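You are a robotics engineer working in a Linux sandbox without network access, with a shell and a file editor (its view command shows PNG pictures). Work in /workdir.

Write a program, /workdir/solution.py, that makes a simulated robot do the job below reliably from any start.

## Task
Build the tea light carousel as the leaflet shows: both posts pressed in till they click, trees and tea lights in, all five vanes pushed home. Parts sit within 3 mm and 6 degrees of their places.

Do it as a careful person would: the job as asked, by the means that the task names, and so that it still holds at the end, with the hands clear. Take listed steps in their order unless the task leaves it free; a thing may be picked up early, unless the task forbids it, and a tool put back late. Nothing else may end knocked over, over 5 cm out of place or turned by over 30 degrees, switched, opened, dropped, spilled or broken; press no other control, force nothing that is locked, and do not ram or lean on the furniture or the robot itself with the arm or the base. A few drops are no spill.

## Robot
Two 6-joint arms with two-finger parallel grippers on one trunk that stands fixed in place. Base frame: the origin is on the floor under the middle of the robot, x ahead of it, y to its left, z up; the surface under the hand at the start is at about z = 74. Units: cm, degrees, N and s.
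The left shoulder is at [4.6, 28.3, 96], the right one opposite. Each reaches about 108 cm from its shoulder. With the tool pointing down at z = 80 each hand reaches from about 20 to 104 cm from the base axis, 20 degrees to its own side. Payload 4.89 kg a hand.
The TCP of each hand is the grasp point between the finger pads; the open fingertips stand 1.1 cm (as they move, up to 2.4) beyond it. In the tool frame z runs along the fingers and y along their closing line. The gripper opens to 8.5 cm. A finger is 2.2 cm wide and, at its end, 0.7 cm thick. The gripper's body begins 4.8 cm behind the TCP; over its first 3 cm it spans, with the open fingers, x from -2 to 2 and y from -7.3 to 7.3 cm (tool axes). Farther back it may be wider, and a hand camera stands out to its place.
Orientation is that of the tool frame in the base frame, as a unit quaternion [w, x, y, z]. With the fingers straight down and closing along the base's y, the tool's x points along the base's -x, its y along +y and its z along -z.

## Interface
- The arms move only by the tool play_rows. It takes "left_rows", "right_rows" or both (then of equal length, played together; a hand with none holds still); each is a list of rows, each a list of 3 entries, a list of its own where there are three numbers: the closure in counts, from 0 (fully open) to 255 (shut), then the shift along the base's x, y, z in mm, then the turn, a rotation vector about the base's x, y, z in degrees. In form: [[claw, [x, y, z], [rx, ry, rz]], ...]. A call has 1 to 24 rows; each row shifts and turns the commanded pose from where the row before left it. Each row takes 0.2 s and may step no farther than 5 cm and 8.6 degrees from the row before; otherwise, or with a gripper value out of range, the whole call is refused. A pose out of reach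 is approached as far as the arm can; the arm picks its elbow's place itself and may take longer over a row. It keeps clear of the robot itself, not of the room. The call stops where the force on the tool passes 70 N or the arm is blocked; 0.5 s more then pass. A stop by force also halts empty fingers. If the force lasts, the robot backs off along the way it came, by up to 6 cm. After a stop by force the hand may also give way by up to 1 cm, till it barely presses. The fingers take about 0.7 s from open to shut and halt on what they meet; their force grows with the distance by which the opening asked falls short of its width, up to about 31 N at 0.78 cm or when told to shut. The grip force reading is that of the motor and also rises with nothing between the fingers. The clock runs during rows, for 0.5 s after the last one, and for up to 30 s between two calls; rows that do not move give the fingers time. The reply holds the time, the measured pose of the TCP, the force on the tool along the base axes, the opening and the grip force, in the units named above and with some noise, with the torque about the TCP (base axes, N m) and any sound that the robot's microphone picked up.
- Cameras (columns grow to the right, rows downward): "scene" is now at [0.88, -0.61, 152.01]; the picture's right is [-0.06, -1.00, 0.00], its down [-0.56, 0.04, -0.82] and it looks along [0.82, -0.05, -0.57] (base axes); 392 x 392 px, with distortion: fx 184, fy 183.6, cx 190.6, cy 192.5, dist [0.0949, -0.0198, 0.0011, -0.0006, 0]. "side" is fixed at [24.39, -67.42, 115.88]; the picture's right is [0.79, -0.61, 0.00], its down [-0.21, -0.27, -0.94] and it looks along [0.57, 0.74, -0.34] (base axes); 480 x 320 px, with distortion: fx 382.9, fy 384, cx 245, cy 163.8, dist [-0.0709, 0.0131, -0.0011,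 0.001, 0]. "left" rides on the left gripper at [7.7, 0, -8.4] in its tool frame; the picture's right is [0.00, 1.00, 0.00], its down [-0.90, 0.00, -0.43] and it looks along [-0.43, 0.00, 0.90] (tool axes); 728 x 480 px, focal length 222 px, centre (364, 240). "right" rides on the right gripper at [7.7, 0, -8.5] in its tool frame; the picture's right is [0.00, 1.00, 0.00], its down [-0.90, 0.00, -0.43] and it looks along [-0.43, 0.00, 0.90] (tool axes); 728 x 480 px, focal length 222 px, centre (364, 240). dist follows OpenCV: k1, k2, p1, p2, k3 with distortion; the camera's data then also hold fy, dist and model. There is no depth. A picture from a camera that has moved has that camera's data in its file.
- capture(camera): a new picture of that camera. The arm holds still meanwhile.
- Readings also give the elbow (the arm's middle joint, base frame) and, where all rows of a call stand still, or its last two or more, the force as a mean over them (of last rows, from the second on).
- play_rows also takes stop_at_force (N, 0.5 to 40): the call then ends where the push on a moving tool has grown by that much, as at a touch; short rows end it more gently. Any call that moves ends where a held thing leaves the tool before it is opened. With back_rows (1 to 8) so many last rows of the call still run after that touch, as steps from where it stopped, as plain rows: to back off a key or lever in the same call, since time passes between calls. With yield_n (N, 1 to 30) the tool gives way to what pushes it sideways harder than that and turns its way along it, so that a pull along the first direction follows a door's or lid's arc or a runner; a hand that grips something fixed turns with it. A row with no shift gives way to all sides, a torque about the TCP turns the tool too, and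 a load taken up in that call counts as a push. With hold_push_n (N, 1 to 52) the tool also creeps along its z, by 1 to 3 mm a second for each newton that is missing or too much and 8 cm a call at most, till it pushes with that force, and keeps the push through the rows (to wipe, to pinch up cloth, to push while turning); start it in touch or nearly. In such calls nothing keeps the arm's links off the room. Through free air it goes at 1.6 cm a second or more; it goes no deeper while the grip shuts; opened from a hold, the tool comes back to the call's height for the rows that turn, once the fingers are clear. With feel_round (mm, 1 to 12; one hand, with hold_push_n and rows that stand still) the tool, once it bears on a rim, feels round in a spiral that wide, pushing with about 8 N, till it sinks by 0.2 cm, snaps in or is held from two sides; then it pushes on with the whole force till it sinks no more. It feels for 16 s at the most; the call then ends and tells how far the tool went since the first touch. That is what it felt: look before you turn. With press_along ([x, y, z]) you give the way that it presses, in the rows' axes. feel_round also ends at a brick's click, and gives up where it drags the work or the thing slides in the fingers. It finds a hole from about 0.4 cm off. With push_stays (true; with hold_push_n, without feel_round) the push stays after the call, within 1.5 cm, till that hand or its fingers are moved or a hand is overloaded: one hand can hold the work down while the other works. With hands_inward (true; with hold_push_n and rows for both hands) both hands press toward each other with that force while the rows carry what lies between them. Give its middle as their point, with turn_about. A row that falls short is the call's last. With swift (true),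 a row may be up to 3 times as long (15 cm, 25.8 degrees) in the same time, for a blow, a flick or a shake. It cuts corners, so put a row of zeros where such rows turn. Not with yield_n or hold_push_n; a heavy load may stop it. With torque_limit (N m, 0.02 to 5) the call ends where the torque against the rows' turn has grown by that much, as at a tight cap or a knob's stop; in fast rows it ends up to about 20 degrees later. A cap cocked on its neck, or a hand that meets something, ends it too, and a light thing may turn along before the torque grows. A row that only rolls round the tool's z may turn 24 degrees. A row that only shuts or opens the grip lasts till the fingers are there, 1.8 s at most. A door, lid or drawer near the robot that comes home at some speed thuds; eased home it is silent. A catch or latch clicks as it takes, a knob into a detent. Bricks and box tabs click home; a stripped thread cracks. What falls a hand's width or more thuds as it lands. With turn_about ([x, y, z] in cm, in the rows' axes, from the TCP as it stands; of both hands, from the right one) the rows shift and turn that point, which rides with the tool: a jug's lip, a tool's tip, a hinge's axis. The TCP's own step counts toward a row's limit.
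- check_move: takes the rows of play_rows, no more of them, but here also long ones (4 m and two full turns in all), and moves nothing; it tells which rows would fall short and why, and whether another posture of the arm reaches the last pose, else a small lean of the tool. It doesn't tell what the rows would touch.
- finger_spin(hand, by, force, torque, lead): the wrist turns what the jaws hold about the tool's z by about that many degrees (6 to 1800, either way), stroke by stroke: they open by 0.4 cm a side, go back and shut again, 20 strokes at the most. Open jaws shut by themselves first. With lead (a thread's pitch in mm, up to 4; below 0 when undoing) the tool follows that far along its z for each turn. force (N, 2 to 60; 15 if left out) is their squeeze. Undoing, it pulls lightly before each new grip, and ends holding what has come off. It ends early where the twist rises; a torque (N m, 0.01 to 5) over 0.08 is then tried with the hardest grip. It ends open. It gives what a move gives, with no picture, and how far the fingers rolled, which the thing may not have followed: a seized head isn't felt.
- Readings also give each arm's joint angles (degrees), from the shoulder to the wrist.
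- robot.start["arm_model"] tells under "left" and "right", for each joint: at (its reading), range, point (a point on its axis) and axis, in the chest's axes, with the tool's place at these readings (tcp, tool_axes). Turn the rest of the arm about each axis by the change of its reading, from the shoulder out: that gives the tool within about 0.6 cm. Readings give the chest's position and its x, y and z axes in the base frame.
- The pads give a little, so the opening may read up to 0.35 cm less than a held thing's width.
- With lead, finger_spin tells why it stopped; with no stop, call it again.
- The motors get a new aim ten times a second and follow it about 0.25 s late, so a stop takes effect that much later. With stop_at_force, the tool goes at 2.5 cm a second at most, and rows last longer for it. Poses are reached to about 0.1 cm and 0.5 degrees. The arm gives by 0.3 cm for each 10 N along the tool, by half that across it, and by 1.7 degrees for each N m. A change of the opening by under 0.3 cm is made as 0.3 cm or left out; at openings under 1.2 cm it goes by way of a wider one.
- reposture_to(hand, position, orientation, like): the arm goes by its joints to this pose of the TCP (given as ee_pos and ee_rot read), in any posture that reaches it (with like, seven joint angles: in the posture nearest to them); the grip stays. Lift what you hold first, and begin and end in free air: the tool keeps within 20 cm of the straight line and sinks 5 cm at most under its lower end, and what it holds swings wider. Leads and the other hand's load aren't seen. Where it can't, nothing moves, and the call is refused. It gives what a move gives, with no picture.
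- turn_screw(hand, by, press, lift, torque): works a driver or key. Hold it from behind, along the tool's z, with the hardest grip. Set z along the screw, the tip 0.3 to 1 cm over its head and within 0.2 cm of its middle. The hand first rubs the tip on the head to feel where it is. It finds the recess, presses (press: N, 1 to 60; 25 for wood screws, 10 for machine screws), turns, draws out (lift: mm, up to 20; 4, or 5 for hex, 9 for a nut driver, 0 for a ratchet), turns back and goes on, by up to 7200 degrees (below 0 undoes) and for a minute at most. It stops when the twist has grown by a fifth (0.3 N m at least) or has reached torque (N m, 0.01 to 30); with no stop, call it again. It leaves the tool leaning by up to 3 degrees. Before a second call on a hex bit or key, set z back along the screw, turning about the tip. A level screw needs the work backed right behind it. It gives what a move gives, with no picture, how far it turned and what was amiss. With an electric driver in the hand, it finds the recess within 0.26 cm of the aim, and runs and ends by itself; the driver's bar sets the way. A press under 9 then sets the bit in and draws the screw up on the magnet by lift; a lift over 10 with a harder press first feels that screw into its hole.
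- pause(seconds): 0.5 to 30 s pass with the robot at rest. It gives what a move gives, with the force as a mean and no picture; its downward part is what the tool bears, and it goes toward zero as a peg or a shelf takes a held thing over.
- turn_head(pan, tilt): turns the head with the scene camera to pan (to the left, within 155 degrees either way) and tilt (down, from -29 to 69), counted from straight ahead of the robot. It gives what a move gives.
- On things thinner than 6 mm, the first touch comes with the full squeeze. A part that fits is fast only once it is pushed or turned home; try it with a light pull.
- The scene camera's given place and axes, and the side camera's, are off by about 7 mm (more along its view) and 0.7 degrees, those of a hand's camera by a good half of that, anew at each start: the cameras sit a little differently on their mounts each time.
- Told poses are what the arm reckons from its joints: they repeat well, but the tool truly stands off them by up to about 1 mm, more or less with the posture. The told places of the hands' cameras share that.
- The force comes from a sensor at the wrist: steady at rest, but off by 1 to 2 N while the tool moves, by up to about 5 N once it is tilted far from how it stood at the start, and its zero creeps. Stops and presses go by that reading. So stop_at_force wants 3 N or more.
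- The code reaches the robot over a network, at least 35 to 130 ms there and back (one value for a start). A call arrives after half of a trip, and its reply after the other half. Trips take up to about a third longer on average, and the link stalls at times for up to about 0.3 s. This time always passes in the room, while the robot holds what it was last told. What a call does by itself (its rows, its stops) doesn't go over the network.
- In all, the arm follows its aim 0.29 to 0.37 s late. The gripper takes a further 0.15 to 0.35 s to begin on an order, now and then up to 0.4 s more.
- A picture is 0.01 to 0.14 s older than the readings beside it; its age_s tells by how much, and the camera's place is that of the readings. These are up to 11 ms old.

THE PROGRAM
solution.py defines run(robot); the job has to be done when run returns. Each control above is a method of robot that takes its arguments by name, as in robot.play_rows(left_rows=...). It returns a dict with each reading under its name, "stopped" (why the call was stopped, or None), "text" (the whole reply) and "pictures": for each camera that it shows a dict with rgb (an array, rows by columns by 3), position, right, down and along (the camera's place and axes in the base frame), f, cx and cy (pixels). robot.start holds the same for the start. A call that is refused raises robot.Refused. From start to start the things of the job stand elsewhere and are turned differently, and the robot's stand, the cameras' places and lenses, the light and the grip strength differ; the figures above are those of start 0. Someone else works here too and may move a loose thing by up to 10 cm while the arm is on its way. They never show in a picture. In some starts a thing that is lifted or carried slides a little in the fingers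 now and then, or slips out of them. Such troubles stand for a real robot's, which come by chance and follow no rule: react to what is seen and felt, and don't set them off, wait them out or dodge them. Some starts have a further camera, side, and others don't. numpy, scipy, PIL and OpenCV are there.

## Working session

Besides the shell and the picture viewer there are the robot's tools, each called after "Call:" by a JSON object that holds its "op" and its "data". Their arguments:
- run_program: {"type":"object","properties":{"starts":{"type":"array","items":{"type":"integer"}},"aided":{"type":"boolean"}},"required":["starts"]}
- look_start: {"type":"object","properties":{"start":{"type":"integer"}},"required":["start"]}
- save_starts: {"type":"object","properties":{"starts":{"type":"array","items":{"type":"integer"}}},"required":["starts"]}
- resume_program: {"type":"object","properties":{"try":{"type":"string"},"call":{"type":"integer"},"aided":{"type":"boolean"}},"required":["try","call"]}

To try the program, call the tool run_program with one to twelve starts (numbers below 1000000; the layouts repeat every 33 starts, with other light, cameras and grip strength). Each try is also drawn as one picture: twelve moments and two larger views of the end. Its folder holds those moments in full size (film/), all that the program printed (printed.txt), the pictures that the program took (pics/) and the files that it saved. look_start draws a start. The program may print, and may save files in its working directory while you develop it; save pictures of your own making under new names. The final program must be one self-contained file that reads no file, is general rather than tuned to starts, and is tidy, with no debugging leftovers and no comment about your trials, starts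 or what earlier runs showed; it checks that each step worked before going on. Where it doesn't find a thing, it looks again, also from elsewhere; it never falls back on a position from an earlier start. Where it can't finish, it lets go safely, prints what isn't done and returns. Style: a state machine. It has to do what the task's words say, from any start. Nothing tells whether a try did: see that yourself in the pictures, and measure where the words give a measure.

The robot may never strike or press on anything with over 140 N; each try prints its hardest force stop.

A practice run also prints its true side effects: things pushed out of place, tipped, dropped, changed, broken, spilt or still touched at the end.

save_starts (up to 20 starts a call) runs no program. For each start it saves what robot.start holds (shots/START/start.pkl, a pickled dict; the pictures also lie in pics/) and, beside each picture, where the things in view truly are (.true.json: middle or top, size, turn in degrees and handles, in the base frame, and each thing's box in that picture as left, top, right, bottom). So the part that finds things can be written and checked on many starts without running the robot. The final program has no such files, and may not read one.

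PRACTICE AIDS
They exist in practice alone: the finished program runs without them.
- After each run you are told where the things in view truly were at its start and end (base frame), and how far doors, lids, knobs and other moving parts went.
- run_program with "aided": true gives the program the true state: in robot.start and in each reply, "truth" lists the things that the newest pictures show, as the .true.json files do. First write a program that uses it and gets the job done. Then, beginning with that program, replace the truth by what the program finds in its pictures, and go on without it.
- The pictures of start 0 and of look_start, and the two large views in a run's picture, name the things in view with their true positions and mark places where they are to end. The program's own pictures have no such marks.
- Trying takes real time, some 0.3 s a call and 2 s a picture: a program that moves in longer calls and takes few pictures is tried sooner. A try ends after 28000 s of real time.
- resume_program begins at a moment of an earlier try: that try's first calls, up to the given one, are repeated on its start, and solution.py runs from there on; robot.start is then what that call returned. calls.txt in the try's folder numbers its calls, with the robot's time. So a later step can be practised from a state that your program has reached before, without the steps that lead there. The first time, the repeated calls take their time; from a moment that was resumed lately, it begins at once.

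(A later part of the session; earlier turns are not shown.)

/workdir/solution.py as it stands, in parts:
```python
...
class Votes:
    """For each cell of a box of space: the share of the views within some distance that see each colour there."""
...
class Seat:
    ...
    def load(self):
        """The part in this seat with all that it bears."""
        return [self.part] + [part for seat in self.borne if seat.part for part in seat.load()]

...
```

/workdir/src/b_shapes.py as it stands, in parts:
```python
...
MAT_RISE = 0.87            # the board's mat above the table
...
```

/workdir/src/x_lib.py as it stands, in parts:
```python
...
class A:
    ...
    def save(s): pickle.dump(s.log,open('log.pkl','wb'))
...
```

```bash
cd /workdir/src; cat lg.sh; bash lg.sh 52 31 40 345 'XXXX' 210 | grep -v "^    #[0-9]* [lr] " | head -150
```

```text
# lg.sh RUN START FROM TO [pattern to drop]
awk -v a=$3 -v b=$4 '/^#/{n=substr($1,2)+0} n>=a&&n<=b' /workdir/runs/$(printf %03d $1)_start$2/log.txt | grep -v -E "${5:-^$}" | sed -e 's/ true / T/' -e 's/  */ /g' -e 's/\[ /[/g' -e 's/ sim[0-9]* real[0-9]*//' -e 's/stopped in row \([0-9]*\).*/STOP\1/' | awk '/^#/{printf "%s ", $0; next}{print}' | cut -c1-${6:-170}
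#61 IDENTIFY  f8 best base v[32, 19, 26, 13] s0.85 [83.89 -0.12 76.31] t0.0 y-0 d[0.03 -0.04 -0.01] r0.1 T[83.9 0. 76.4] t0 y-90.0
 f9 settle turntable v[26, 32, 24, 19] s0.76 [82.44 15.96 76.51] t0.0 y-167 d[0.1 0.16 0.07] r17.8 T[82.4 16.1 76.5] t0 y-166.0
 f10 settle bridge v[17, 30, 19, 32] s0.78 [64.67 -4.09 75.41] t3.7 y86 d[0.18 0.1 0.07] r3.8 T[64.7 -4. 75.4] t0 y86.0
 f11 settle hub v[13, 19, 15, 11] s0.81 [78.36 -16.62 75.82] t3.9 y-107 d[0.19 -0.02 0.16] r74.4 T[78.4 -16.5 75.9] t0 y-90.0
 f12 fit hub v[13, 19, 15, 11] s0.82 [78.36 -16.61 75.8 ] t0.0 y-109 d[-0.01 0.08 -0.02] r1.7 T[78.4 -16.5 75.9] t0 y-90.0
 f13 settle vane v[13, 11, 15, 9] s0.89 [78.66 -24.63 75.72] t0.9 y-0 d[-0.04 -0.03 0.18] r0.9 T[78.7 -24.5 75.7] t0 y0.0
 f14 settle vane v[11, 13, 9, 15] s0.88 [78.61 -31.65 75.8 ] t1.2 y-0 d[-0.09 -0.25 -0.14] r1.2 T[78.7 -31.5 75.7] t0 y0.0
 f15 settle vane v[11, 13, 9, 15] s0.87 [89.6 -31.7 75.78] t0.8 y-0 d[-0.3 -0.3 0.24] r0.9 T[89.7 -31.5 75.7] t0 y0.0
 f16 settle vane v[13, 19, 11, 32] s0.89 [89.63 -17.67 75.78] t0.2 y-0 d[-0.67 0.13 0.64] r0.3 T[89.7 -17.5 75.7] t0 y0.0
 f17 settle vane v[13, 11, 19, 15] s0.87 [89.58 -24.68 75.83] t1.8 y-0 d[-0.32 0.32 0.29] r1.9 T[89.7 -24.5 75.7] t0 y0.0
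 f18 settle tree v[24, 26, 28, 22] s0.68 [77.66 28.13 77.49] t2.3 y36 d[-0.1 -0.19 0.58] r20.7 T[77.6 28.3 77.5] t0 y-40.0
 f19 settle tree v[24, 26, 22, 28] s0.60 [77.74 28.32 76.37] t33.8 y89 d[-0.32 -0.87 2.12] r118.4 T[77.6 28.3 77.5] t0 y-40.0
 f20 settle tree v[24, 26, 22, 28] s0.53 [95.43 34.98 75.75] t4.3 y108 d[0.81 0.21 -1.09] r83.1 T[94.3 34. 77.5] t0 y166.0
 f21 settle light v[9, 15, 11, 13] s0.84 [64.56 -31.1 76.01] t2.4 y-0 d[0.16 -0.1 0.07] r2.4 T[64.6 -31. 75.7] t0 y-115.0
 f22 fit light v[9, 15, 11, 13] s0.83 [64.55 -31.1 76.01] t0.0 y-0 d[-0.05 -0.02 -0. ] r0.0 T[64.6 -31. 75.7] t0 y-115.0
 f23 settle light v[11, 13, 9, 15] s0.84 [89.53 -36.67 76.02] t2.3 y-60 d[0.38 -0.15 -0.33] r12.3 T[89.7 -36.6 75.7] t0 y98.0
 f24 fit light v[11, 13, 9, 15] s0.83 [89.54 -36.69 76.01] t0.0 y-60 d[0. -0.06 -0.01] r0.0 T[89.7 -36.6 75.7] t0 y98.0
 f25 settle post v[24, 26, 22, 28] s0.77 [90.45 32.77 81.71] t0.4 y-72 d[0.45 0.17 0.17] r6.2 T[90.4 33. 81.7] t0 y-90.0
 f26 settle post v[26, 24, 32, 19] s0.79 [90.42 18.8 81.74] t0.4 y72 d[0.42 0.2 0.59] r5.6 T[90.4 19. 81.7] t0 y-90.0
 f27 settle spindle v[24, 26, 32, 28] s0.69 [90.5 25.79 83.45] t0.1 y-0 d[0.1 -0.01 0.31] r0.1 T[90.4 26. 82.4] t0 y-90.0
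#61 CHOOSE  plan left turntable [82.44 15.96 76.51] -> [83.89 -0.12 77.81] cost 0.7 pitch 30
#62 AIM  f28 best base v[64, 66] s0.82 [83.98 -0.11 76.26] t0.0 y-0 d[0.09 0.01 -0.05] r0.0 T[83.9 0. 76.4] t0 y-90.0
#66 FIND  f29 settle turntable v[68, 70] s0.81 [82.44 15.97 76.46] t0.6 y-167 d[0.01 0.01 -0.05] r0.6 T[82.4 16.1 76.5] t0 y-166.0
#70 PICK  f30 fit turntable v[72] s0.81 [82.44 16. 76.49] t0.8 y-167 d[-0.01 0.03 0.03] r0.5 T[82.4 16.1 76.5] t0 y-166.0
 f31 fit turntable v[68, 70, 72] s0.81 [82.45 15.97 76.47] t0.7 y-167 d[0. 0. 0.01] r0.3 T[82.4 16.1 76.5] t0 y-166.0
 f32 fit turntable v[76] s0.67 [82.42 15.94 78.93] t0.9 y-167 d[-0.05 0.01 0.03] r0.3 T[82.4 16. 79. ] t1 y-158.0
#76 TRANSPORT #77 ALIGN  f33 fit turntable v[79] s0.65 [83.97 -0.21 80.35] t0.2 y-90 d[-0.02 -0.04 0.02] r0.3 T[83.9 -0.2 80.4] t0 y-82.0
 f34 best base v[79] s0.82 [83.99 -0.1 76.26] t0.0 y-0 d[0.01 0. 0. ] r0.0 T[83.9 0. 76.4] t0 y-90.0
 target [83.5 -0.37 82.39] way [0. 0. 1.]
#79 INSERT  #80 l 5 [83.48, -0.4, 82.64] [0.68, 0.68, 0.54] w 2.04 
 #81 l 16 [83.46, -0.38, 82.52] [0.6, 0.7, 0.1] w 2.04 STOP5
 #82 l 15 [83.45, -0.39, 82.52] [0.3, 1.1, 0.4] w 2.04 STOP3
 #83 l 5 [83.47, -0.37, 83.5] [0.23, 0.84, -0.57] w 2.04 
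 !!! MISS turntable
#83 ALIGN  f35 fit turntable v[85] s0.65 [83.99 -0.19 80.26] t0.2 y-90 d[-0.02 -0.04 0.02] r0.2 T[83.9 -0.2 80.4] t0 y-82.0
 f36 best base v[85] s0.83 [84.01 -0.09 76.26] t0.0 y-0 d[0.03 0.01 0. ] r0.1 T[83.9 0. 76.4] t0 y-90.0
 target [83.52 -0.35 82.38] way [0. 0. 1.]
#85 INSERT  #86 l 5 [83.63, -0.27, 82.68] [0.86, 0.85, -0.92] w 2.04 
 #87 l 16 [83.61, -0.28, 82.49] [0.5, 1.4, -0.1] w 2.04 STOP4
 #88 l 15 [83.56, -0.27, 82.41] [1.1, 1.6, -0.7] w 2.04 STOP4
 #89 l 5 [83.62, -0.23, 83.4] [0.63, 1.3, -0.88] w 2.04 
 !!! MISS turntable
#89 ALIGN  f37 fit turntable v[91] s0.66 [84.06 -0.15 80.27] t0.2 y-90 d[-0.02 -0.03 0.02] r0.2 T[83.9 -0.1 80.4] t0 y-82.0
 f38 best base v[91] s0.84 [84. -0.09 76.26] t0.0 y-0 d[0.01 0.01 0. ] r0.0 T[83.9 0. 76.4] t0 y-90.0
 target [83.5 -0.36 82.38] way [-0. 0. 1.]
#91 INSERT  #92 l 5 [83.45, -0.46, 82.64] [0.71, 1.12, -0.01] w 2.04 
 #93 l 16 [83.42, -0.46, 82.51] [0.9, 1.0, 1.1] w 2.04 STOP4
 #94 l 15 [83.41, -0.46, 82.51] [0.9, 1.1, 1.7] w 2.04 STOP3
 #95 l 5 [83.43, -0.45, 83.46] [1.34, 0.98, -0.31] w 2.04 
 !!! MISS turntable
#95 ALIGN  f39 fit turntable v[97] s0.66 [84.03 -0.12 80.3 ] t0.2 y-90 d[-0.02 -0.03 0.02] r0.2 T[83.9 -0.1 80.4] t0 y-82.0
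 f40 best base v[97] s0.84 [84. -0.09 76.26] t0.0 y-0 d[0.02 0.01 0. ] r0.0 T[83.9 0. 76.4] t0 y-90.0
 target [83.51 -0.36 82.38] way [-0. 0. 1.]
#97 INSERT  #98 l 5 [83.75, -0.24, 82.65] [0.55, 1.47, -0.05] w 2.04 
 #99 l 16 [83.74, -0.23, 82.53] [0.9, 1.3, 0.0] w 2.04 STOP5
 #100 l 15 [83.73, -0.24, 82.53] [0.8, 1.2, 0.6] w 2.04 STOP3
 #101 l 5 [83.72, -0.22, 83.49] [1.09, 1.38, -0.72] w 2.04 
 !!! MISS turntable
#101 ALIGN  f41 fit turntable v[103] s0.66 [84.03 -0.14 80.25] t0.2 y-90 d[-0.02 -0.03 0.02] r0.2 T[83.9 -0.1 80.4] t0 y-82.0
 f42 best base v[103] s0.84 [83.97 -0.09 76.26] t0.1 y-0 d[-0.01 0.02 0. ] r0.0 T[83.9 0. 76.4] t0 y-90.0
 target [83.48 -0.35 82.38] way [-0. 0. 1.]
#103 INSERT  #104 l 5 [83.53, -0.25, 82.57] [0.61, 0.88, -0.3] w 2.04 
 #105 l 16 [83.5, -0.25, 81.59] [0.4, 1.3, 1.1] w 2.04 STOP10
#105 RELEASE #108 CHECK  f43 best base v[110, 112] s0.85 [83.95 -0.14 76.29] t0.1 y-0 d[-0.03 -0.05 0.03] r0.0 T[83.9 0. 76.4] t0 y-90.0
 f44 fit turntable v[110, 112] s0.78 [83.93 -0.13 78.52] t0.5 y97 d[-0.02 0. 0.04] r7.4 T[83.9 0. 78.6] t0 y-82.0
 f45 settle turntable v[110, 112] s0.79 [83.93 -0.13 78.52] t0.4 y-82 d[-0.02 0. 0.04] r172.1 T[83.9 0. 78.6] t0 y-82.0
#112 CHOOSE  plan left tree [77.66 28.13 77.49] -> [84.29 -3.01 77.93] cost 1.1 pitch 30
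#112 AIM  f46 best base v[114, 116] s0.83 [83.96 -0.1 76.32] t0.1 y-0 d[0.01 0.03 0.03] r0.1 T[83.9 0. 76.4] t0 y-90.0
 f47 best turntable v[114, 116] s0.74 [83.96 -0.1 78.52] t0.3 y98 d[0.02 0. -0.03] r0.7 T[83.9 0. 78.6] t0 y-82.0
#116 FIND  f48 settle tree v[118, 120] s0.73 [77.67 28.22 77.47] t1.2 y36 d[0.01 0.09 -0.02] r3.3 T[77.6 28.3 77.5] t0 y-40.0
#120 PICK  f49 fit tree v[122] s0.80 [77.71 28.18 77.44] t0.2 y36 d[0.04 -0.04 -0.02] r1.3 T[77.6 28.3 77.5] t0 y-40.0
 f50 fit tree v[118, 120, 122] s0.75 [77.66 28.2 77.47] t0.3 y36 d[-0. -0.02 0.01] r0.9 T[77.6 28.3 77.5] t0 y-40.0
 f51 fit tree v[126] s0.75 [77.71 28.1 79.94] t0.1 y36 d[0.03 -0.03 0. ] r0.2 T[77.6 28.2 80. ] t0 y-39.0
#126 TRANSPORT #127 ALIGN  f52 fit tree v[129] s0.81 [84.43 -3.02 82.21] t0.6 y2 d[0.02 -0.05 0.01] r0.2 T[84.3 -2.9 82.2] t0 y-74.0
 f53 best turntable v[129] s0.74 [83.97 -0.11 78.53] t0.3 y98 d[0.01 -0.01 0. ] r0.2 T[83.9 0. 78.6] t0 y-82.0
 target [83.92 -2.49 82.11] way [-0. 0. 1.]
#129 INSERT  #130 l 5 [84.01, -2.6, 82.35] [0.49, 1.32, 1.23] w 2.16 
 #131 l 15 [84.04, -2.6, 81.3] [0.5, 0.5, 1.6] w 2.16 STOP11
 f54 best turntable v[132] s0.75 [83.96 -0.2 78.65] t6.5 y99 d[-0.02 0. 0.01] r1.7 T[83.9 -0.1 78.7] t6 y-81.0
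#132 RELEASE #135 CHECK  f55 best base v[137, 139] s0.84 [83.98 -0.09 76.29] t0.1 y-0 d[0.02 0.02 -0.03] r0.1 T[83.9 0. 76.4] t0 y-90.0
 f56 best turntable+1 v[137, 139] s0.75 [83.96 -0.12 78.52] t0.2 y99 d[-0.03 -0.03 0.02] r1.6 T[83.9 -0.1 78.6] t0 y-81.0
 f57 fit tree v[137, 139] s0.76 [84.43 -2.97 80.49] t0.5 y99 d[0.01 0.01 -0.02] r0.3 T[84.4 -2.9 80.5] t0 y-73.0
 f58 settle tree v[137, 139] s0.76 [84.43 -2.97 80.49] t0.6 y99 d[0.01 0.01 -0.02] r0.4 T[84.4 -2.9 80.5] t0 y-73.0
#139 CHOOSE #139 FIND  f59 settle tree v[142, 144] s0.47 [95.68 35.3 74.91] t17.7 y109 d[0.25 0.33 -0.84] r19.4 T[94.3 34. 77.5] t0 y166.0
 f60 settle tree v[146, 148] s0.52 [95.63 35.35 75.09] t20.3 y107 d[-0.05 0.05 0.18] r8.4 T[94.3 34. 77.5] t0 y166.0
 !!! SETBACK in FIND 1
#148 RECOVER #148 INSPECT  f61 best base v[150, 152] s0.86 [83.97 -0.12 76.3 ] t0.1 y-0 d[-0.01 -0.03 0.01] r0.1 T[83.9 0. 76.4] t0 y-90.0
 f62 best turntable+1 v[150, 152] s0.78 [83.98 -0.16 78.53] t0.5 y99 d[0.02 -0. -0. ] r0.3 T[83.9 -0.1 78.6] t0 y-81.0
 f63 fit tree v[150, 152] s0.79 [84.43 -2.99 80.51] t0.9 y99 d[-0. 0.02 -0.01] r0.5 T[84.4 -2.9 80.5] t0 y-73.0
#152 SURVEY #177 IDENTIFY  f64 best base v[164, 177, 162, 175] s0.85 [83.89 -0.11 76.27] t0.1 y-0 d[-0.08 0.01 -0.03] r0.1 T[83.9 0. 76.4] t0 y-90.0
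 f65 settle bridge v[175, 162, 177, 164] s0.79 [64.65 -4.07 75.36] t3.8 y86 d[-0.02 0.02 -0.05] r0.2 T[64.7 -4. 75.4] t0 y86.0
 f66 settle hub v[171, 177, 175, 173] s0.88 [78.35 -16.62 75.81] t2.7 y-112 d[-0.01 -0.01 0.01] r3.8 T[78.4 -16.5 75.9] t0 y-90.0
 f67 fit hub v[171, 177, 175, 173] s0.88 [78.35 -16.62 75.82] t0.0 y-112 d[0.01 -0.04 0. ] r0.0 T[78.4 -16.5 75.9] t0 y-90.0
 f68 settle vane v[171, 173, 169, 177] s0.88 [78.66 -24.59 75.79] t2.7 y0 d[0.01 0.03 0.07] r1.9 T[78.7 -24.5 75.7] t0 y0.0
 f69 settle vane v[169, 171, 173, 167] s0.88 [78.64 -31.62 75.75] t0.7 y0 d[0.03 0.03 -0.05] r1.7 T[78.7 -31.5 75.7] t0 y0.0
 f70 settle vane v[169, 171, 173, 177] s0.87 [89.56 -31.64 75.87] t2.9 y-0 d[-0.04 0.06 0.1 ] r2.2 T[89.7 -31.5 75.7] t0 y0.0
 f71 settle vane v[171, 177, 169, 175] s0.87 [89.64 -17.64 75.78] t2.8 y-0 d[0.01 0.03 0.01] r2.6 T[89.7 -17.5 75.7] t0 y0.0
 f72 settle vane v[171, 169, 177, 173] s0.87 [89.6 -24.65 75.82] t0.6 y-0 d[0.02 0.03 -0.01] r1.5 T[89.7 -24.5 75.7] t0 y0.0
 f73 settle light v[173, 167, 171, 169] s0.86 [64.63 -31.03 75.87] t6.6 y-0 d[0.08 0.07 -0.13] r6.6 T[64.6 -31. 75.7] t0 y-115.0
 f74 fit light v[173, 167, 171, 169] s0.84 [64.57 -31.08 75.85] t0.0 y-0 d[-0.18 -0.11 -0.03] r0.0 T[64.6 -31. 75.7] t0 y-115.0
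 f75 settle light v[169, 171, 167, 173] s0.83 [89.64 -36.7 75.96] t3.2 y-60 d[0.1 -0.01 -0.05] r3.2 T[89.7 -36.6 75.7] t0 y98.0
 f76 fit light v[169, 171, 167, 173] s0.83 [89.62 -36.7 75.96] t0.0 y-60 d[-0.07 -0.03 0. ] r0.0 T[89.7 -36.6 75.7] t0 y98.0
 f77 settle post v[156, 158, 160, 154] s0.78 [90.42 32.8 81.76] t0.1 y-72 d[-0.04 0.04 0.05] r0.4 T[90.4 33. 81.7] t0 y-90.0
 f78 settle post v[158, 164, 156, 160] s0.74 [90.39 18.86 81.74] t0.1 y72 d[-0.03 0.05 0. ] r0.4 T[90.4 19. 81.7] t0 y-90.0
 f79 settle spindle v[158, 156, 164, 160] s0.61 [90.41 25.82 82.34] t0.1 y0 d[-0.09 0.03 0.03] r0.1 T[90.4 26. 82.4] t0 y-90.0
 f80 settle tree v[156, 158, 164, 160] s0.50 [94.66 33.84 77.07] t7.4 y72 d[-0.2 -0.15 0.16] r26.5 T[94.3 34. 77.5] t0 y166.0
 f81 settle tree v[156, 158, 160, 154] s0.68 [94.3 33.89 77.34] t1.0 y144 d[1.18 -0.26 -0.71] r80.9 T[94.3 34. 77.5] t0 y166.0
 f82 settle spindle v[158, 156, 164, 160] s0.61 [90.41 25.82 82.34] t0.1 y0 d[0.41 0.02 -1.6 ] r0.1 T[90.4 26. 82.4] t0 y-90.0
 f83 settle spindle v[158, 156, 164, 160] s0.61 [90.41 25.82 82.34] t0.1 y-72 d[0.01 0.02 0.4 ] r5.1 T[90.4 26. 82.4] t0 y-90.0
 f84 settle spindle v[177, 164, 175, 162] s0.71 [80.72 -4.59 75.96] t94.7 y142 d[1.12 0.41 -0.78] r4.7 T[90.4 26. 82.4] t0 y-90.0
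 f85 settle spindle v[173, 175, 171, 167] s0.61 [60.07 -20.38 74.02] t14.2 y90 d[-0.33 0.22 -0.72] r90.1 T[90.4 26. 82.4] t0 y-90.0
 f86 settle spindle v[175, 173, 177, 171] s0.62 [61.18 -13.57 78.65] t62.1 y83 d[0.38 1.83 2.31] r8.0 T[90.4 26. 82.4] t0 y-90.0
 f87 settle spindle v[175, 173, 162, 177] s0.60 [61.89 -9.16 81.4 ] t30.5 y-74 d[-0.51 0.24 -0.94] r6.6 T[90.4 26. 82.4] t0 y-90.0
 f88 settle spindle v[164, 177, 162, 158] s0.55 [81.57 3.38 76.18] t94.7 y-131 d[-0.03 -1.22 -0.96] r25.4 T[90.4 26. 82.4] t0 y-90.0
 f89 settle spindle v[177, 164, 175, 162] s0.40 [79.7 -2.32 76.29] t50.5 y110 d[0.5 -0.52 -2.05] r1.0 T[90.4 26. 82.4] t0 y-90.0
#177 CHOOSE  plan left tree [94.3 33.89 77.34] -> [83.43 2.71 77.87] cost 2.4 pitch 30
#178 AIM  f90 best base v[180, 182] s0.84 [83.95 -0.12 76.3 ] t0.1 y-0 d[0.05 -0.01 0.02] r0.0 T[83.9 0. 76.4] t0 y-90.0
 f91 best turntable+1 v[180, 182] s0.77 [83.93 -0.14 78.54] t0.5 y99 d[-0.02 0.02 0.02] r0.2 T[83.9 -0.1 78.6] t0 y-81.0
#182 FIND  f92 settle tree v[184, 186] s0.73 [94.41 33.88 77.39] t0.3 y144 d[0.11 -0.01 0.05] r0.7 T[94.3 34. 77.5] t0 y166.0
#186 PICK  f93 fit tree v[188] s0.80 [94.32 33.77 77.33] t0.4 y144 d[-0.09 -0.11 -0.05] r0.2 T[94.3 34. 77.5] t0 y166.0
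 f94 fit tree v[184, 186, 188] s0.71 [94.35 33.91 77.43] t0.1 y144 d[-0.06 0.02 0.05] r0.2 T[94.3 34. 77.5] t0 y166.0
 #189 l 10 [94.31, 34.73, 78.79] [0.7, 0.1, 1.8] w 3.29 STOP10
 !!! SETBACK in PICK 2
#190 RECOVER #190 SURVEY #215 IDENTIFY  f95 best base v[202, 215, 196, 209] s0.84 [83.9 -0.13 76.31] t0.1 y-0 d[-0.05 -0.01 0.01] r0.1 T[83.9 0. 76.4] t0 y-90.0
 f96 settle bridge v[200, 202, 213, 215] s0.80 [64.65 -4.1 75.4 ] t2.0 y86 d[0.01 -0.04 0.04] r1.8 T[64.7 -4. 75.4] t0 y86.0
 f97 settle hub v[209, 207, 202, 215] s0.83 [78.31 -16.63 75.88] t0.5 y-81 d[-0.04 -0.01 0.06] r30.8 T[78.4 -16.5 75.9] t0 y-90.0
 f98 fit hub v[209, 207, 202, 215] s0.82 [78.31 -16.64 75.88] t0.0 y-82 d[0.01 0. -0. ] r1.0 T[78.4 -16.5 75.9] t0 y-90.0
 f99 settle vane v[207, 209, 202, 211] s0.88 [78.59 -24.63 75.83] t1.6 y-0 d[-0.08 -0.03 0.05] r4.3 T[78.7 -24.5 75.7] t0 y0.0
 f100 settle vane v[207, 209, 205, 211] s0.87 [78.55 -31.64 75.86] t2.5 y-1 d[-0.09 -0.02 0.11] r3.2 T[78.7 -31.5 75.7] t0 y0.0
 f101 settle vane v[207, 209, 205, 202] s0.86 [89.55 -31.69 75.84] t1.8 y-1 d[-0.01 -0.05 -0.03] r1.2 T[89.7 -31.5 75.7] t0 y0.0
 f102 settle vane v[209, 207, 202, 215] s0.88 [89.59 -17.67 75.83] t1.1 y-0 d[-0.04 -0.03 0.04] r3.6 T[89.7 -17.5 75.7] t0 y0.0
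 f103 settle vane v[207, 209, 202, 215] s0.88 [89.55 -24.67 75.87] t2.2 y-1 d[-0.05 -0.02 0.05] r1.8 T[89.7 -24.5 75.7] t0 y0.0
 f104 settle light v[205, 207, 211, 209] s0.85 [64.52 -31.12 76.07] t3.3 y0 d[-0.05 -0.04 0.23] r3.3 T[64.6 -31. 75.7] t0 y-115.0
 f105 fit light v[205, 207, 211, 209] s0.83 [64.51 -31.11 76.06] t0.0 y-0 d[-0.05 0.06 -0.01] r0.0 T[64.6 -31. 75.7] t0 y-115.0
 f106 settle light v[207, 209, 205, 202] s0.83 [89.51 -36.65 76.05] t2.7 y-60 d[-0.12 0.06 0.08] r2.7 T[89.7 -36.6 75.7] t0 y98.0
 f107 fit light v[207, 209, 205, 202] s0.82 [89.46 -36.66 76.08] t0.0 y-60 d[-0.07 -0.06 0.03] r0.0 T[89.7 -36.6 75.7] t0 y98.0
 f108 settle post v[194, 196, 192, 215] s0.77 [90.44 32.75 81.67] t0.4 y-72 d[0.03 -0.06 -0.09] r0.4 T[90.4 33. 81.7] t0 y-90.0
 f109 settle post v[196, 194, 215, 202] s0.75 [90.47 18.82 81.65] t0.1 y72 d[0.08 -0.03 -0.09] r0.1 T[90.4 19. 81.7] t0 y-90.0
 f110 settle tree v[194, 196, 192, 215] s0.65 [94.2 33.64 77.42] t6.1 y144 d[-0.15 -0.26 -0.01] r6.0 T[94.3 34. 77.5] t0 y166.0
 f111 settle spindle v[194, 196, 215, 202] s0.66 [90.5 25.82 82.33] t0.3 y0 d[0.09 0.01 0.01] r0.3 T[90.4 26. 82.4] t0 y-90.0
#215 CHOOSE  plan left tree [94.2 33.64 77.42] -> [83.43 2.71 77.92] cost 2.9 pitch 30
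#216 AIM  f112 best base v[218, 220] s0.84 [83.95 -0.12 76.3 ] t0.1 y-0 d[0.05 0.02 -0.01] r0.1 T[83.9 0. 76.4] t0 y-90.0
 f113 best turntable+1 v[218, 220] s0.77 [83.95 -0.14 78.53] t0.5 y99 d[0.01 -0. -0.01] r0.0 T[83.9 -0.1 78.6] t0 y-81.0
#220 FIND  f114 settle tree v[222, 224] s0.70 [94.39 33.9 77.41] t0.1 y144 d[0.19 0.26 -0.01] r6.2 T[94.3 34. 77.5] t0 y166.0
#224 PICK  f115 fit tree v[226] s0.79 [94.34 33.78 77.35] t0.2 y144 d[-0.05 -0.12 -0.06] r0.1 T[94.3 34. 77.5] t0 y166.0
 f116 fit tree v[222, 224, 226] s0.71 [94.35 33.92 77.44] t0.2 y144 d[-0.04 0.01 0.03] r0.3 T[94.3 34. 77.5] t0 y166.0
 #227 l 10 [94.29, 34.74, 78.8] [1.3, 1.2, 1.6] w 3.29 STOP10
 !!! SETBACK in PICK 3
#228 RECOVER #228 SURVEY #253 IDENTIFY  f117 best base v[240, 253, 234, 247] s0.84 [83.91 -0.13 76.3 ] t0.1 y-0 d[-0.05 -0.02 -0. ] r0.1 T[83.9 0. 76.4] t0 y-90.0
 f118 settle bridge v[251, 238, 253, 240] s0.78 [64.65 -4.08 75.4 ] t3.1 y86 d[-0.01 0.02 -0. ] r1.1 T[64.7 -4. 75.4] t0 y86.0
```

```bash
cd /workdir/runs/052_start31; python3 -c "
from PIL import Image
ims=[Image.open('v%03d.png'%n) for n in (184,186,188,226)]
o=Image.new('RGB',(1456,960))
for i,m in enumerate(ims): o.paste(m,((i%2)*728,(i//2)*480))
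o.save('/workdir/v/o.png')"; grep -n "STOP\|stopped" log.txt | tail -8 | cut -c1-200; sed -n 186,191p calls.txt | cut -c1-400
```

```text
82:    #100 l 15 [83.73, -0.24, 82.53] [0.8, 1.2, 0.6] w 2.04 stopped in row 3 (left hand): the force on the tool changed  
91:    #105 l 16 [83.5, -0.25, 81.59] [0.4, 1.3, 1.1] w 2.04 stopped in row 10 (left hand): the force on the tool changed 
115:    #131 l 15 [84.04, -2.6, 81.3] [0.5, 0.5, 1.6] w 2.16 stopped in row 11 (left hand): the force on the tool changed 
171:    #189 l 10 [94.31, 34.73, 78.79] [0.7, 0.1, 1.8] w 3.29 stopped in row 10 (left hand): the force on the tool changed 
203:    #227 l 10 [94.29, 34.74, 78.8] [1.3, 1.2, 1.6] w 3.29 stopped in row 10 (left hand): the force on the tool changed 
235:    #266 l 10 [94.28, 34.73, 78.75] [0.0, -0.1, 1.1] w 3.31 stopped in row 10 (left hand): the force on the tool changed 
269:    #305 l 10 [94.3, 34.74, 78.77] [0.0, 0.1, 0.5] w 3.29 stopped in row 10 (left hand): the force on the tool changed 
301:    #343 l 10 [94.2, 34.73, 78.78] [0.3, 0.4, 1.1] w 3.31 stopped in row 10 (left hand): the force on the tool changed 
186 463.2 s capture
187 470.6 s play_rows
188 470.7 s capture
189 473.8 s play_rows
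190 475.7 s play_rows
191 479.2 s play_rows
```

View /workdir/v/o.png

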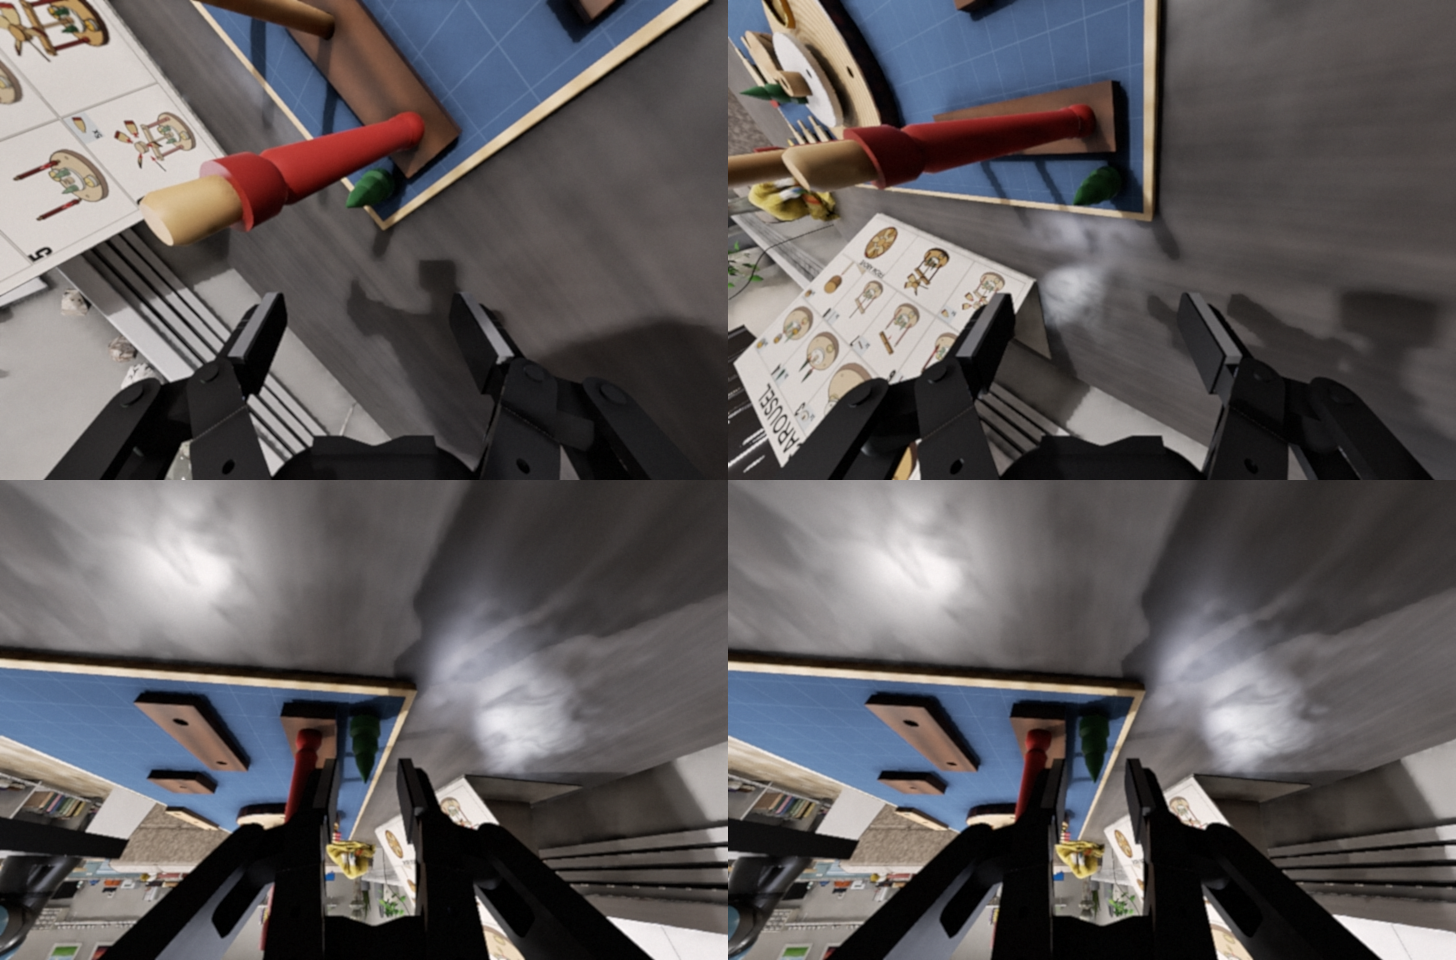

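```bash
cd /workdir/src; cat e_room.py
```

```text
# --------------------------------------------------------------------------- the room

TABLE_HEIGHT = 74.0
SIDE_ROOM = 68.0           # the arms stay within this distance of the board's middle, sideways
FAR = 4.0                  # gaps wider than this are all alike


def disc(radius):
    size = 2 * round(radius / Votes.STEP) + 1
    return cv2.getStructuringElement(cv2.MORPH_ELLIPSE, (size, size))


def tidied(mask, close, clear):
    """The mask with its gaps filled and its specks removed, up to the given radii."""
    mask = cv2.morphologyEx(mask.astype(np.uint8), cv2.MORPH_CLOSE, disc(close))
    return cv2.morphologyEx(mask, cv2.MORPH_OPEN, disc(clear)) > 0


def nearest(views, spot):
    return sorted(views, key=lambda view: np.linalg.norm(view.pose[:3, 3] - spot))[:4]


class Room:
    """Where the table, the board, the kit's parts and the clutter round them are."""

    def __init__(self):
        self.table, self.table_edge = TABLE_HEIGHT, 0.0
        self.board = None
        self.parts = []
        self.phantoms = []    # what a close look has shown to be no part
        self.clutter, self.clutter_corner = np.full((1, 1, 1), np.inf), np.zeros(3)

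    @property
    def mat(self):
        return self.table + MAT_RISE

    def others(self, *parts):
        return [part for part in self.parts if part not in parts]

    def find_board(self, views):
        """Looks for a blue rectangle of the mat's size; tells whether there is one."""
        votes = Votes(views, (35, -90, self.mat), (125, 90, self.mat + 0.1), within=80.0)
        labels, count = ndimage.label(tidied(votes.level(self.mat)[BLUE] > 0.45, 1.2, 0.8))
        for label in range(1, count + 1):
            corners = cv2.boxPoints(cv2.minAreaRect(np.argwhere(labels == label).astype(np.float32))) * Votes.STEP
            short, long = sorted((corners[1] - corners[0], corners[2] - corners[1]), key=np.linalg.norm)
            if np.all(np.abs(np.linalg.norm([short, long], axis=1) - 2 * MAT_HALF) < 4.0):
                self.board = Thing("board", yawed(wrap(heading(long) - 90, 180), votes.low + [*corners.mean(0), 0]))
                return True
        return False

    def votes_round_board(self, views, height, within):
        middle = self.board.pose[:3, 3]
        return Votes(views, middle - [28, 58, MAT_RISE], middle + [32, 58, height], within)

    def map_clutter(self, views):
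        """Notes the table's near edge, the racks on the board and the bulky things beside it."""
        votes = self.votes_round_board(views, 3.0, 75.0)
        shape = votes.seen.shape
        ground = votes.places(np.arange(votes.seen.size).reshape(shape)[..., 0])
        local = carry(inverse(self.board.pose), ground)[..., :2]
        on_board = np.all(np.abs(local) < MAT_HALF + BOARD_RIM, -1)
        before = (np.abs(local[..., 1]) < MAT_HALF[1]) & (local[..., 0] < 0) & ~on_board
        bare = votes.level(self.table)[DULL] > 0.6
        rows = np.flatnonzero(before.sum(1) > 50)
        rows = rows[(bare & before).sum(1)[rows] > 0.45 * before.sum(1)[rows]]
        self.table_edge = min(ground[rows, 0, 0].min(initial=np.inf), ground[on_board, 0].min()) - 0.5
        racks = tidied(votes.level(self.mat + RACK_RISE - 0.3)[BROWN] > 0.45, 1.2, 0.8) & on_board
        plain = np.maximum(*(votes.level(z)[[BLUE, DULL]].sum(0) for z in (self.table + 0.4, self.table + 2.4)))
        beside = ~on_board & (ground[..., 0] > self.table_edge + 8) & (votes.seen[..., 2] >= 3)
        heaps = tidied((plain < 0.25) & beside, 1.2, 2.8)
        heaps = ndimage.distance_transform_edt(ndimage.binary_fill_holes(heaps)) * Votes.STEP
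        tops = np.where(heaps > 0, self.table + 2 + 2.5 * heaps, np.where(racks, self.mat + RACK_RISE, 0))
        solid = votes.low[2] + Votes.STEP * np.arange(80) < tops[..., None]
        self.clutter = ndimage.distance_transform_edt(~solid, Votes.STEP).astype(np.float32) - Votes.STEP / 2
        self.clutter_corner = votes.low

    def clutter_distance(self, points):
        cells = np.moveaxis((points - self.clutter_corner) / Votes.STEP, -1, 0)
        return ndimage.map_coordinates(self.clutter, cells, order=1, mode="constant", cval=99.0)

    def gaps(self, points, radii, skip=()):
        """How far sets of balls with centres (..., n, 3) stay from each obstacle, as an array (obstacle, ...)."""
        ahead, above = self.table_edge - points[..., 0], points[..., 2] - self.table
        table = np.hypot(np.maximum(ahead, 0), np.maximum(above, 0)) + np.minimum(np.maximum(ahead, above), 0)
        gaps = [table - radii, self.clutter_distance(points) - radii]
        if self.board:
            gaps.append(SIDE_ROOM - np.abs(points[..., 1] - self.board.pose[1, 3]) - radii)
            gaps += [thing.clearance(points, radii, FAR) for thing in [self.board] + self.others(*skip)]
        return np.minimum([gap.min(-1) for gap in gaps], FAR)

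    def elbow_room(self, points, part):
        """How far points are from the clutter and from all parts but one."""
        return np.min([self.clutter_distance(points)] + [other.clearance(points, cap=20.0) for other in self.others(part)], 0)

    def settle(self, part, views):
        """Fits a loose part to the views, and gives the share of its edges that are seen."""
        pose, support = settle(part.kind, part.pose, views, self.others(part))
        if part.kind == "spindle" and pose[2, 2] > 0.9 and pose[2, 3] < self.mat + 2.8:
            pose = shifted(pose, (self.mat - pose[2, 3]) * pose[:3, 2] / pose[2, 2])    # the rack hides its foot
        if part.kind in ("light", "hub") and 0.99 < pose[2, 2]:    # their lean is hard to see
            upright = frame(swing(pose[:3, 2], UP) @ pose[:3, :3], pose[:3, 3])
            upright, backing = fit(part.shape, upright, views, leeway(0.2, 0.03, 3.0), WIDE[2:], self.others(part))
            if backing > support - 0.06:
                pose, support = upright, backing
        middle = carry(pose, part.centre)
        if part.kind == "vane" and pose[2, 2] > 0.99 and abs(middle[2] - self.mat - part.half[2]) < 0.3:    # flat on the mat
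            pose = yawed(heading(pose[:3, 0]), (*middle[:2], self.mat + part.half[2])) @ frame(None, -part.centre)
        part.pose = pose
        return support

    def could_hold(self, part, slack=0.0):
        """Whether a part can really be where it seems to be: borne by something, and not in the place of something else."""
        centres, radii = carry(part.pose, part.shape.balls[:, :3]), part.shape.balls[:, 3]
        others = self.others(part)
        gaps = np.array([self.clutter_distance(centres) - radii] + [other.clearance(centres, radii) for other in others])
        heights = np.minimum(centres[:, 2] - radii - self.table, self.board.clearance(centres, radii))
        rise = heights.max() if part.kind == "spindle" else heights.min()
        if np.min(centres[:, 2] - radii) < self.table - 1.0 or (rise > 1.3 + slack and gaps.min() > 0.6 + slack):
            return False
        local = carry(inverse(self.board.pose), centres)
        on_rim = (np.abs(np.max(np.abs(local[:, :2]) - MAT_HALF, 1) - BOARD_RIM / 2) < 1.0) & (local[:, 2] < 0.9)
        if part.kind == "spindle" and on_rim.mean() > 0.8:    # the rim looks just like it
            return False
        if part.middle[0] < self.table_edge - 1 or self.clutter_distance(part.middle[None])[0] < -0.15:
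            return False
        return not any(np.mean(gap < -0.55) > 0.25 or np.linalg.norm(other.middle - part.middle) < 1.2 for other, gap in zip(others, gaps[1:]))

    def identify(self, kind, count, votes, views):
        """Adds up to count parts of a kind, those that both colours and edges speak for, and gives them."""
        found, doubtful = [], []

        def accept(part):
            if len(found) < count and self.could_hold(part):
                found.append(part)
                self.parts.append(part)

        for pose in votes.search(kind):
            if len(found) == count or len(doubtful) > 14:
                break
            part = Thing(kind, pose)
            if self.could_hold(part, slack=1.5):
                middle = part.middle
                support = self.settle(part, nearest(views, middle)) * (np.linalg.norm(part.middle - middle) < 3.5)
                support *= 0.8 ** sum(other.kind == kind and np.linalg.norm(other.middle - middle) < 2.5 for other in self.phantoms)
                if support > CERTAIN:
                    accept(part)
                else:
                    doubtful.append((support, part))
        for support, part in sorted(doubtful, key=lambda candidate: -candidate[0]):
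            if support > RECOGNISED:
                accept(part)
        return found
```

```bash
cd /workdir/src; cat > t_rack.py <<'EOF'
import sys,pickle,numpy as np
exec(open('/workdir/solution.py').read().split('# ---- development wrapper')[0])
from PIL import Image
ims=[]
for f in sys.argv[1:]:
    D=pickle.load(open('/workdir/runs/%s/dbg.pkl'%f,'rb')); d=D['snaps'][min(D['snaps'])]; table,edge,b,corner=d['room']; C=D['clutter'].astype(float)
    k=int(round((table+MAT_RISE+0.8-corner[2])/Votes.STEP)); m=C[:,:,k]<0
    lab,n=ndimage.label(m); print(f, 'board',b[:3,3].round(2), 'step',Votes.STEP)
    for i in range(1,n+1):
        p=np.argwhere(lab==i)*Votes.STEP+corner[:2]-b[:2,3]
        if abs(p[:,0].mean())<17 and abs(p[:,1].mean())<37: print('   x %.1f..%.1f y %.1f..%.1f area %.0f'%(p[:,0].min(),p[:,0].max(),p[:,1].min(),p[:,1].max(),len(p)*Votes.STEP**2))
    ims.append(m)
Image.fromarray((np.vstack(ims)*255).astype(np.uint8)).resize((ims[0].shape[1]*3,ims[0].shape[0]*3*len(ims)),0).save('/workdir/v/o.png')
EOF
python3 t_rack.py 052_start31 052_start30 052_start19 052_start28; grep -n "def gripper_balls" -A28 b_shapes.py
```

```text
052_start31 board [80.4  -0.2  74.81] step 0.4
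   x -8.4..-3.6 y 16.4..21.2 area 26
   x -0.8..2.8 y 23.6..34.8 area 40
   x 8.0..11.6 y 16.8..34.8 area 58
052_start30 board [80.2   0.   74.82] step 0.4
   x -0.8..2.8 y 23.6..34.4 area 39
   x 8.0..12.0 y 16.8..34.8 area 60
052_start19 board [80.    5.   74.78] step 0.4
   x -0.4..2.8 y 23.6..34.4 area 37
   x 8.4..12.0 y 17.2..34.8 area 55
052_start28 board [80.2   0.   74.76] step 0.4
   x -0.8..2.8 y 23.6..34.4 area 40
   x 8.4..11.6 y 16.8..34.8 area 60
275:def gripper_balls(width):
276-    """Balls (x, y, z, radius) in the tool frame that stand for the hand with its camera; the pads' corners come first."""
277-    balls = [(x, side * (width / 2 + y), fingertip(width), 0) for x in (-PAD_HALF, PAD_HALF) for y in (0, 0.72) for side in (-1, 1)]
278-    for a, b, half, thick in gripper_bars(width):
279-        a, b = np.array(a), np.array(b)
280-        a = a + unit(b - a) * min(thick, 0.6)
281-        for s in np.linspace(0, 1, 1 + int(np.linalg.norm(b - a) / (1.9 * thick))):
282-            y, z = a + s * (b - a)
283-            for x in np.linspace(-1, 1, 2 + (half > 2.2 * thick)) * (half - 0.8 * thick):
284-                balls += [(x, y, z, thick), (x, -y, z, thick)]
285-    balls += [(0, 0, z, 4.0) for z in (-11.0, -13.5, -16.0, -18.5)] + [(0, 0, -21.0, 4.3), (0, 0, -24.5, 5.2)]
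286-    balls += [(0, y, -8.6, 2.0) for y in (-3.8, 3.8)] + [(5.4, 0, -11.0, 1.4), (-4.0, 0, -11.5, 1.2)]
287-    balls += [(8.25 + 0.9 * x, y, -9.55 + 0.43 * x, 1.55) for x in (-1.0, 1.0) for y in (-1.0, 1.0)]
288-    return np.array(balls)
289-
290-
291-def behind_gripper(eye, points, width, margin=0.12):
292-    """Which points the gripper hides from eye, all in the tool frame."""
293-    hidden = np.zeros(len(points), bool)
294-    for a, b, half, thick in gripper_bars(width):
295-        for side in (-1, 1):
296-            a3, b3 = np.array([0, side * a[0], a[1]]), np.array([0, side * b[0], b[1]])
297-            along = unit(b3 - a3)
298-            axes = np.array([[1, 0, 0], np.cross(along, [1, 0, 0]), along])
299-            size = np.array([half, thick, np.linalg.norm(b3 - a3) / 2]) + margin
300-            start, way = axes @ (eye - (a3 + b3) / 2), (points - eye) @ axes.T + 1e-9
301-            enter, leave = (-np.sign(way) * size - start) / way, (np.sign(way) * size - start) / way
302-            hidden |= enter.max(1) < np.minimum(leave.min(1), 1)
303-    return hidden
```

```bash
cd /workdir/src; grep -n "plan .* vane\|!!!\|SLIP" ../runs/052_start30/log.txt | cut -c1-150 | head -40; grep -n "^#.*\(TURN_HUB\|GAUGE\|PUSH_HOME\|SHOVE\)" ../runs/052_start30/log.txt | cut -d' ' -f1,2 | tr '\n' ' '
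```

```text
151:   SLIP 0.01 3.5 [90.63  0.07 79.6 ] t3.6 true [90.7  0.  79.2] t2 y142.0
296:   plan right vane [ 78.61 -24.45  75.88] -> [83.87 -1.25 93.4 ] cost 0.8 pitch 6
347:   plan right vane [ 89.63 -31.4   75.88] -> [84.4  -1.09 93.4 ] cost 0.8 pitch 6
396:   plan right vane [ 78.65 -31.45  75.85] -> [84.31 -0.8  93.51] cost 0.8 pitch 6
445:   plan right vane [ 89.57 -17.43  75.93] -> [84.22 -0.76 93.56] cost 0.8 pitch 6
469:  !!! MISS vane
503:  !!! MISS vane
506:   SLIP 0.36 3.5 [87.14 -6.42 93.8 ] t33.5 true [87.2 -6.5 93.8] t33 y-62.0
568:   plan right vane [ 89.63 -24.4   75.87] -> [84.46 -0.69 93.58] cost 0.8 pitch 6
592:  !!! MISS vane
646:   plan right vane [88.96 -1.86 92.93] -> [85.15 -0.42 93.37] cost 0.8 pitch 6
694:   plan left vane [88.97 -1.77 92.95] -> [84.64  1.08 93.48] cost 0.8 pitch 6
730:   plan left vane [88.97 -2.16 92.65] -> [84.73  0.76 93.25] cost 0.8 pitch 6
762:   plan left vane [69.68  4.23 75.89] -> [82.72 -0.61 93.4 ] cost 1.5 pitch 6
813:  !!! SETBACK in CHECK 1
815:   plan right vane [86.32 -4.58 93.38] -> [84.51 -0.91 93.35] cost 0.0 pitch 6
837:  !!! SETBACK in CHECK 2
842:  !!! SETBACK in SHOVE 4
852:  !!! SETBACK in SHOVE 6
330:#389 TURN_HUB 380:#436 TURN_HUB 429:#483 TURN_HUB 538:#579 TURN_HUB 553:#593 GAUGE 633:#655 TURN_HUB 695:#718 PUSH_HOME 717:#739 GAUGE 731:#743 PUSH_HOME 749:#760 GAUGE 797:#800 TURN_HUB 823:#824 TURN_HUB 841:#842 SHOVE 851:#872 SHOVE 
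```

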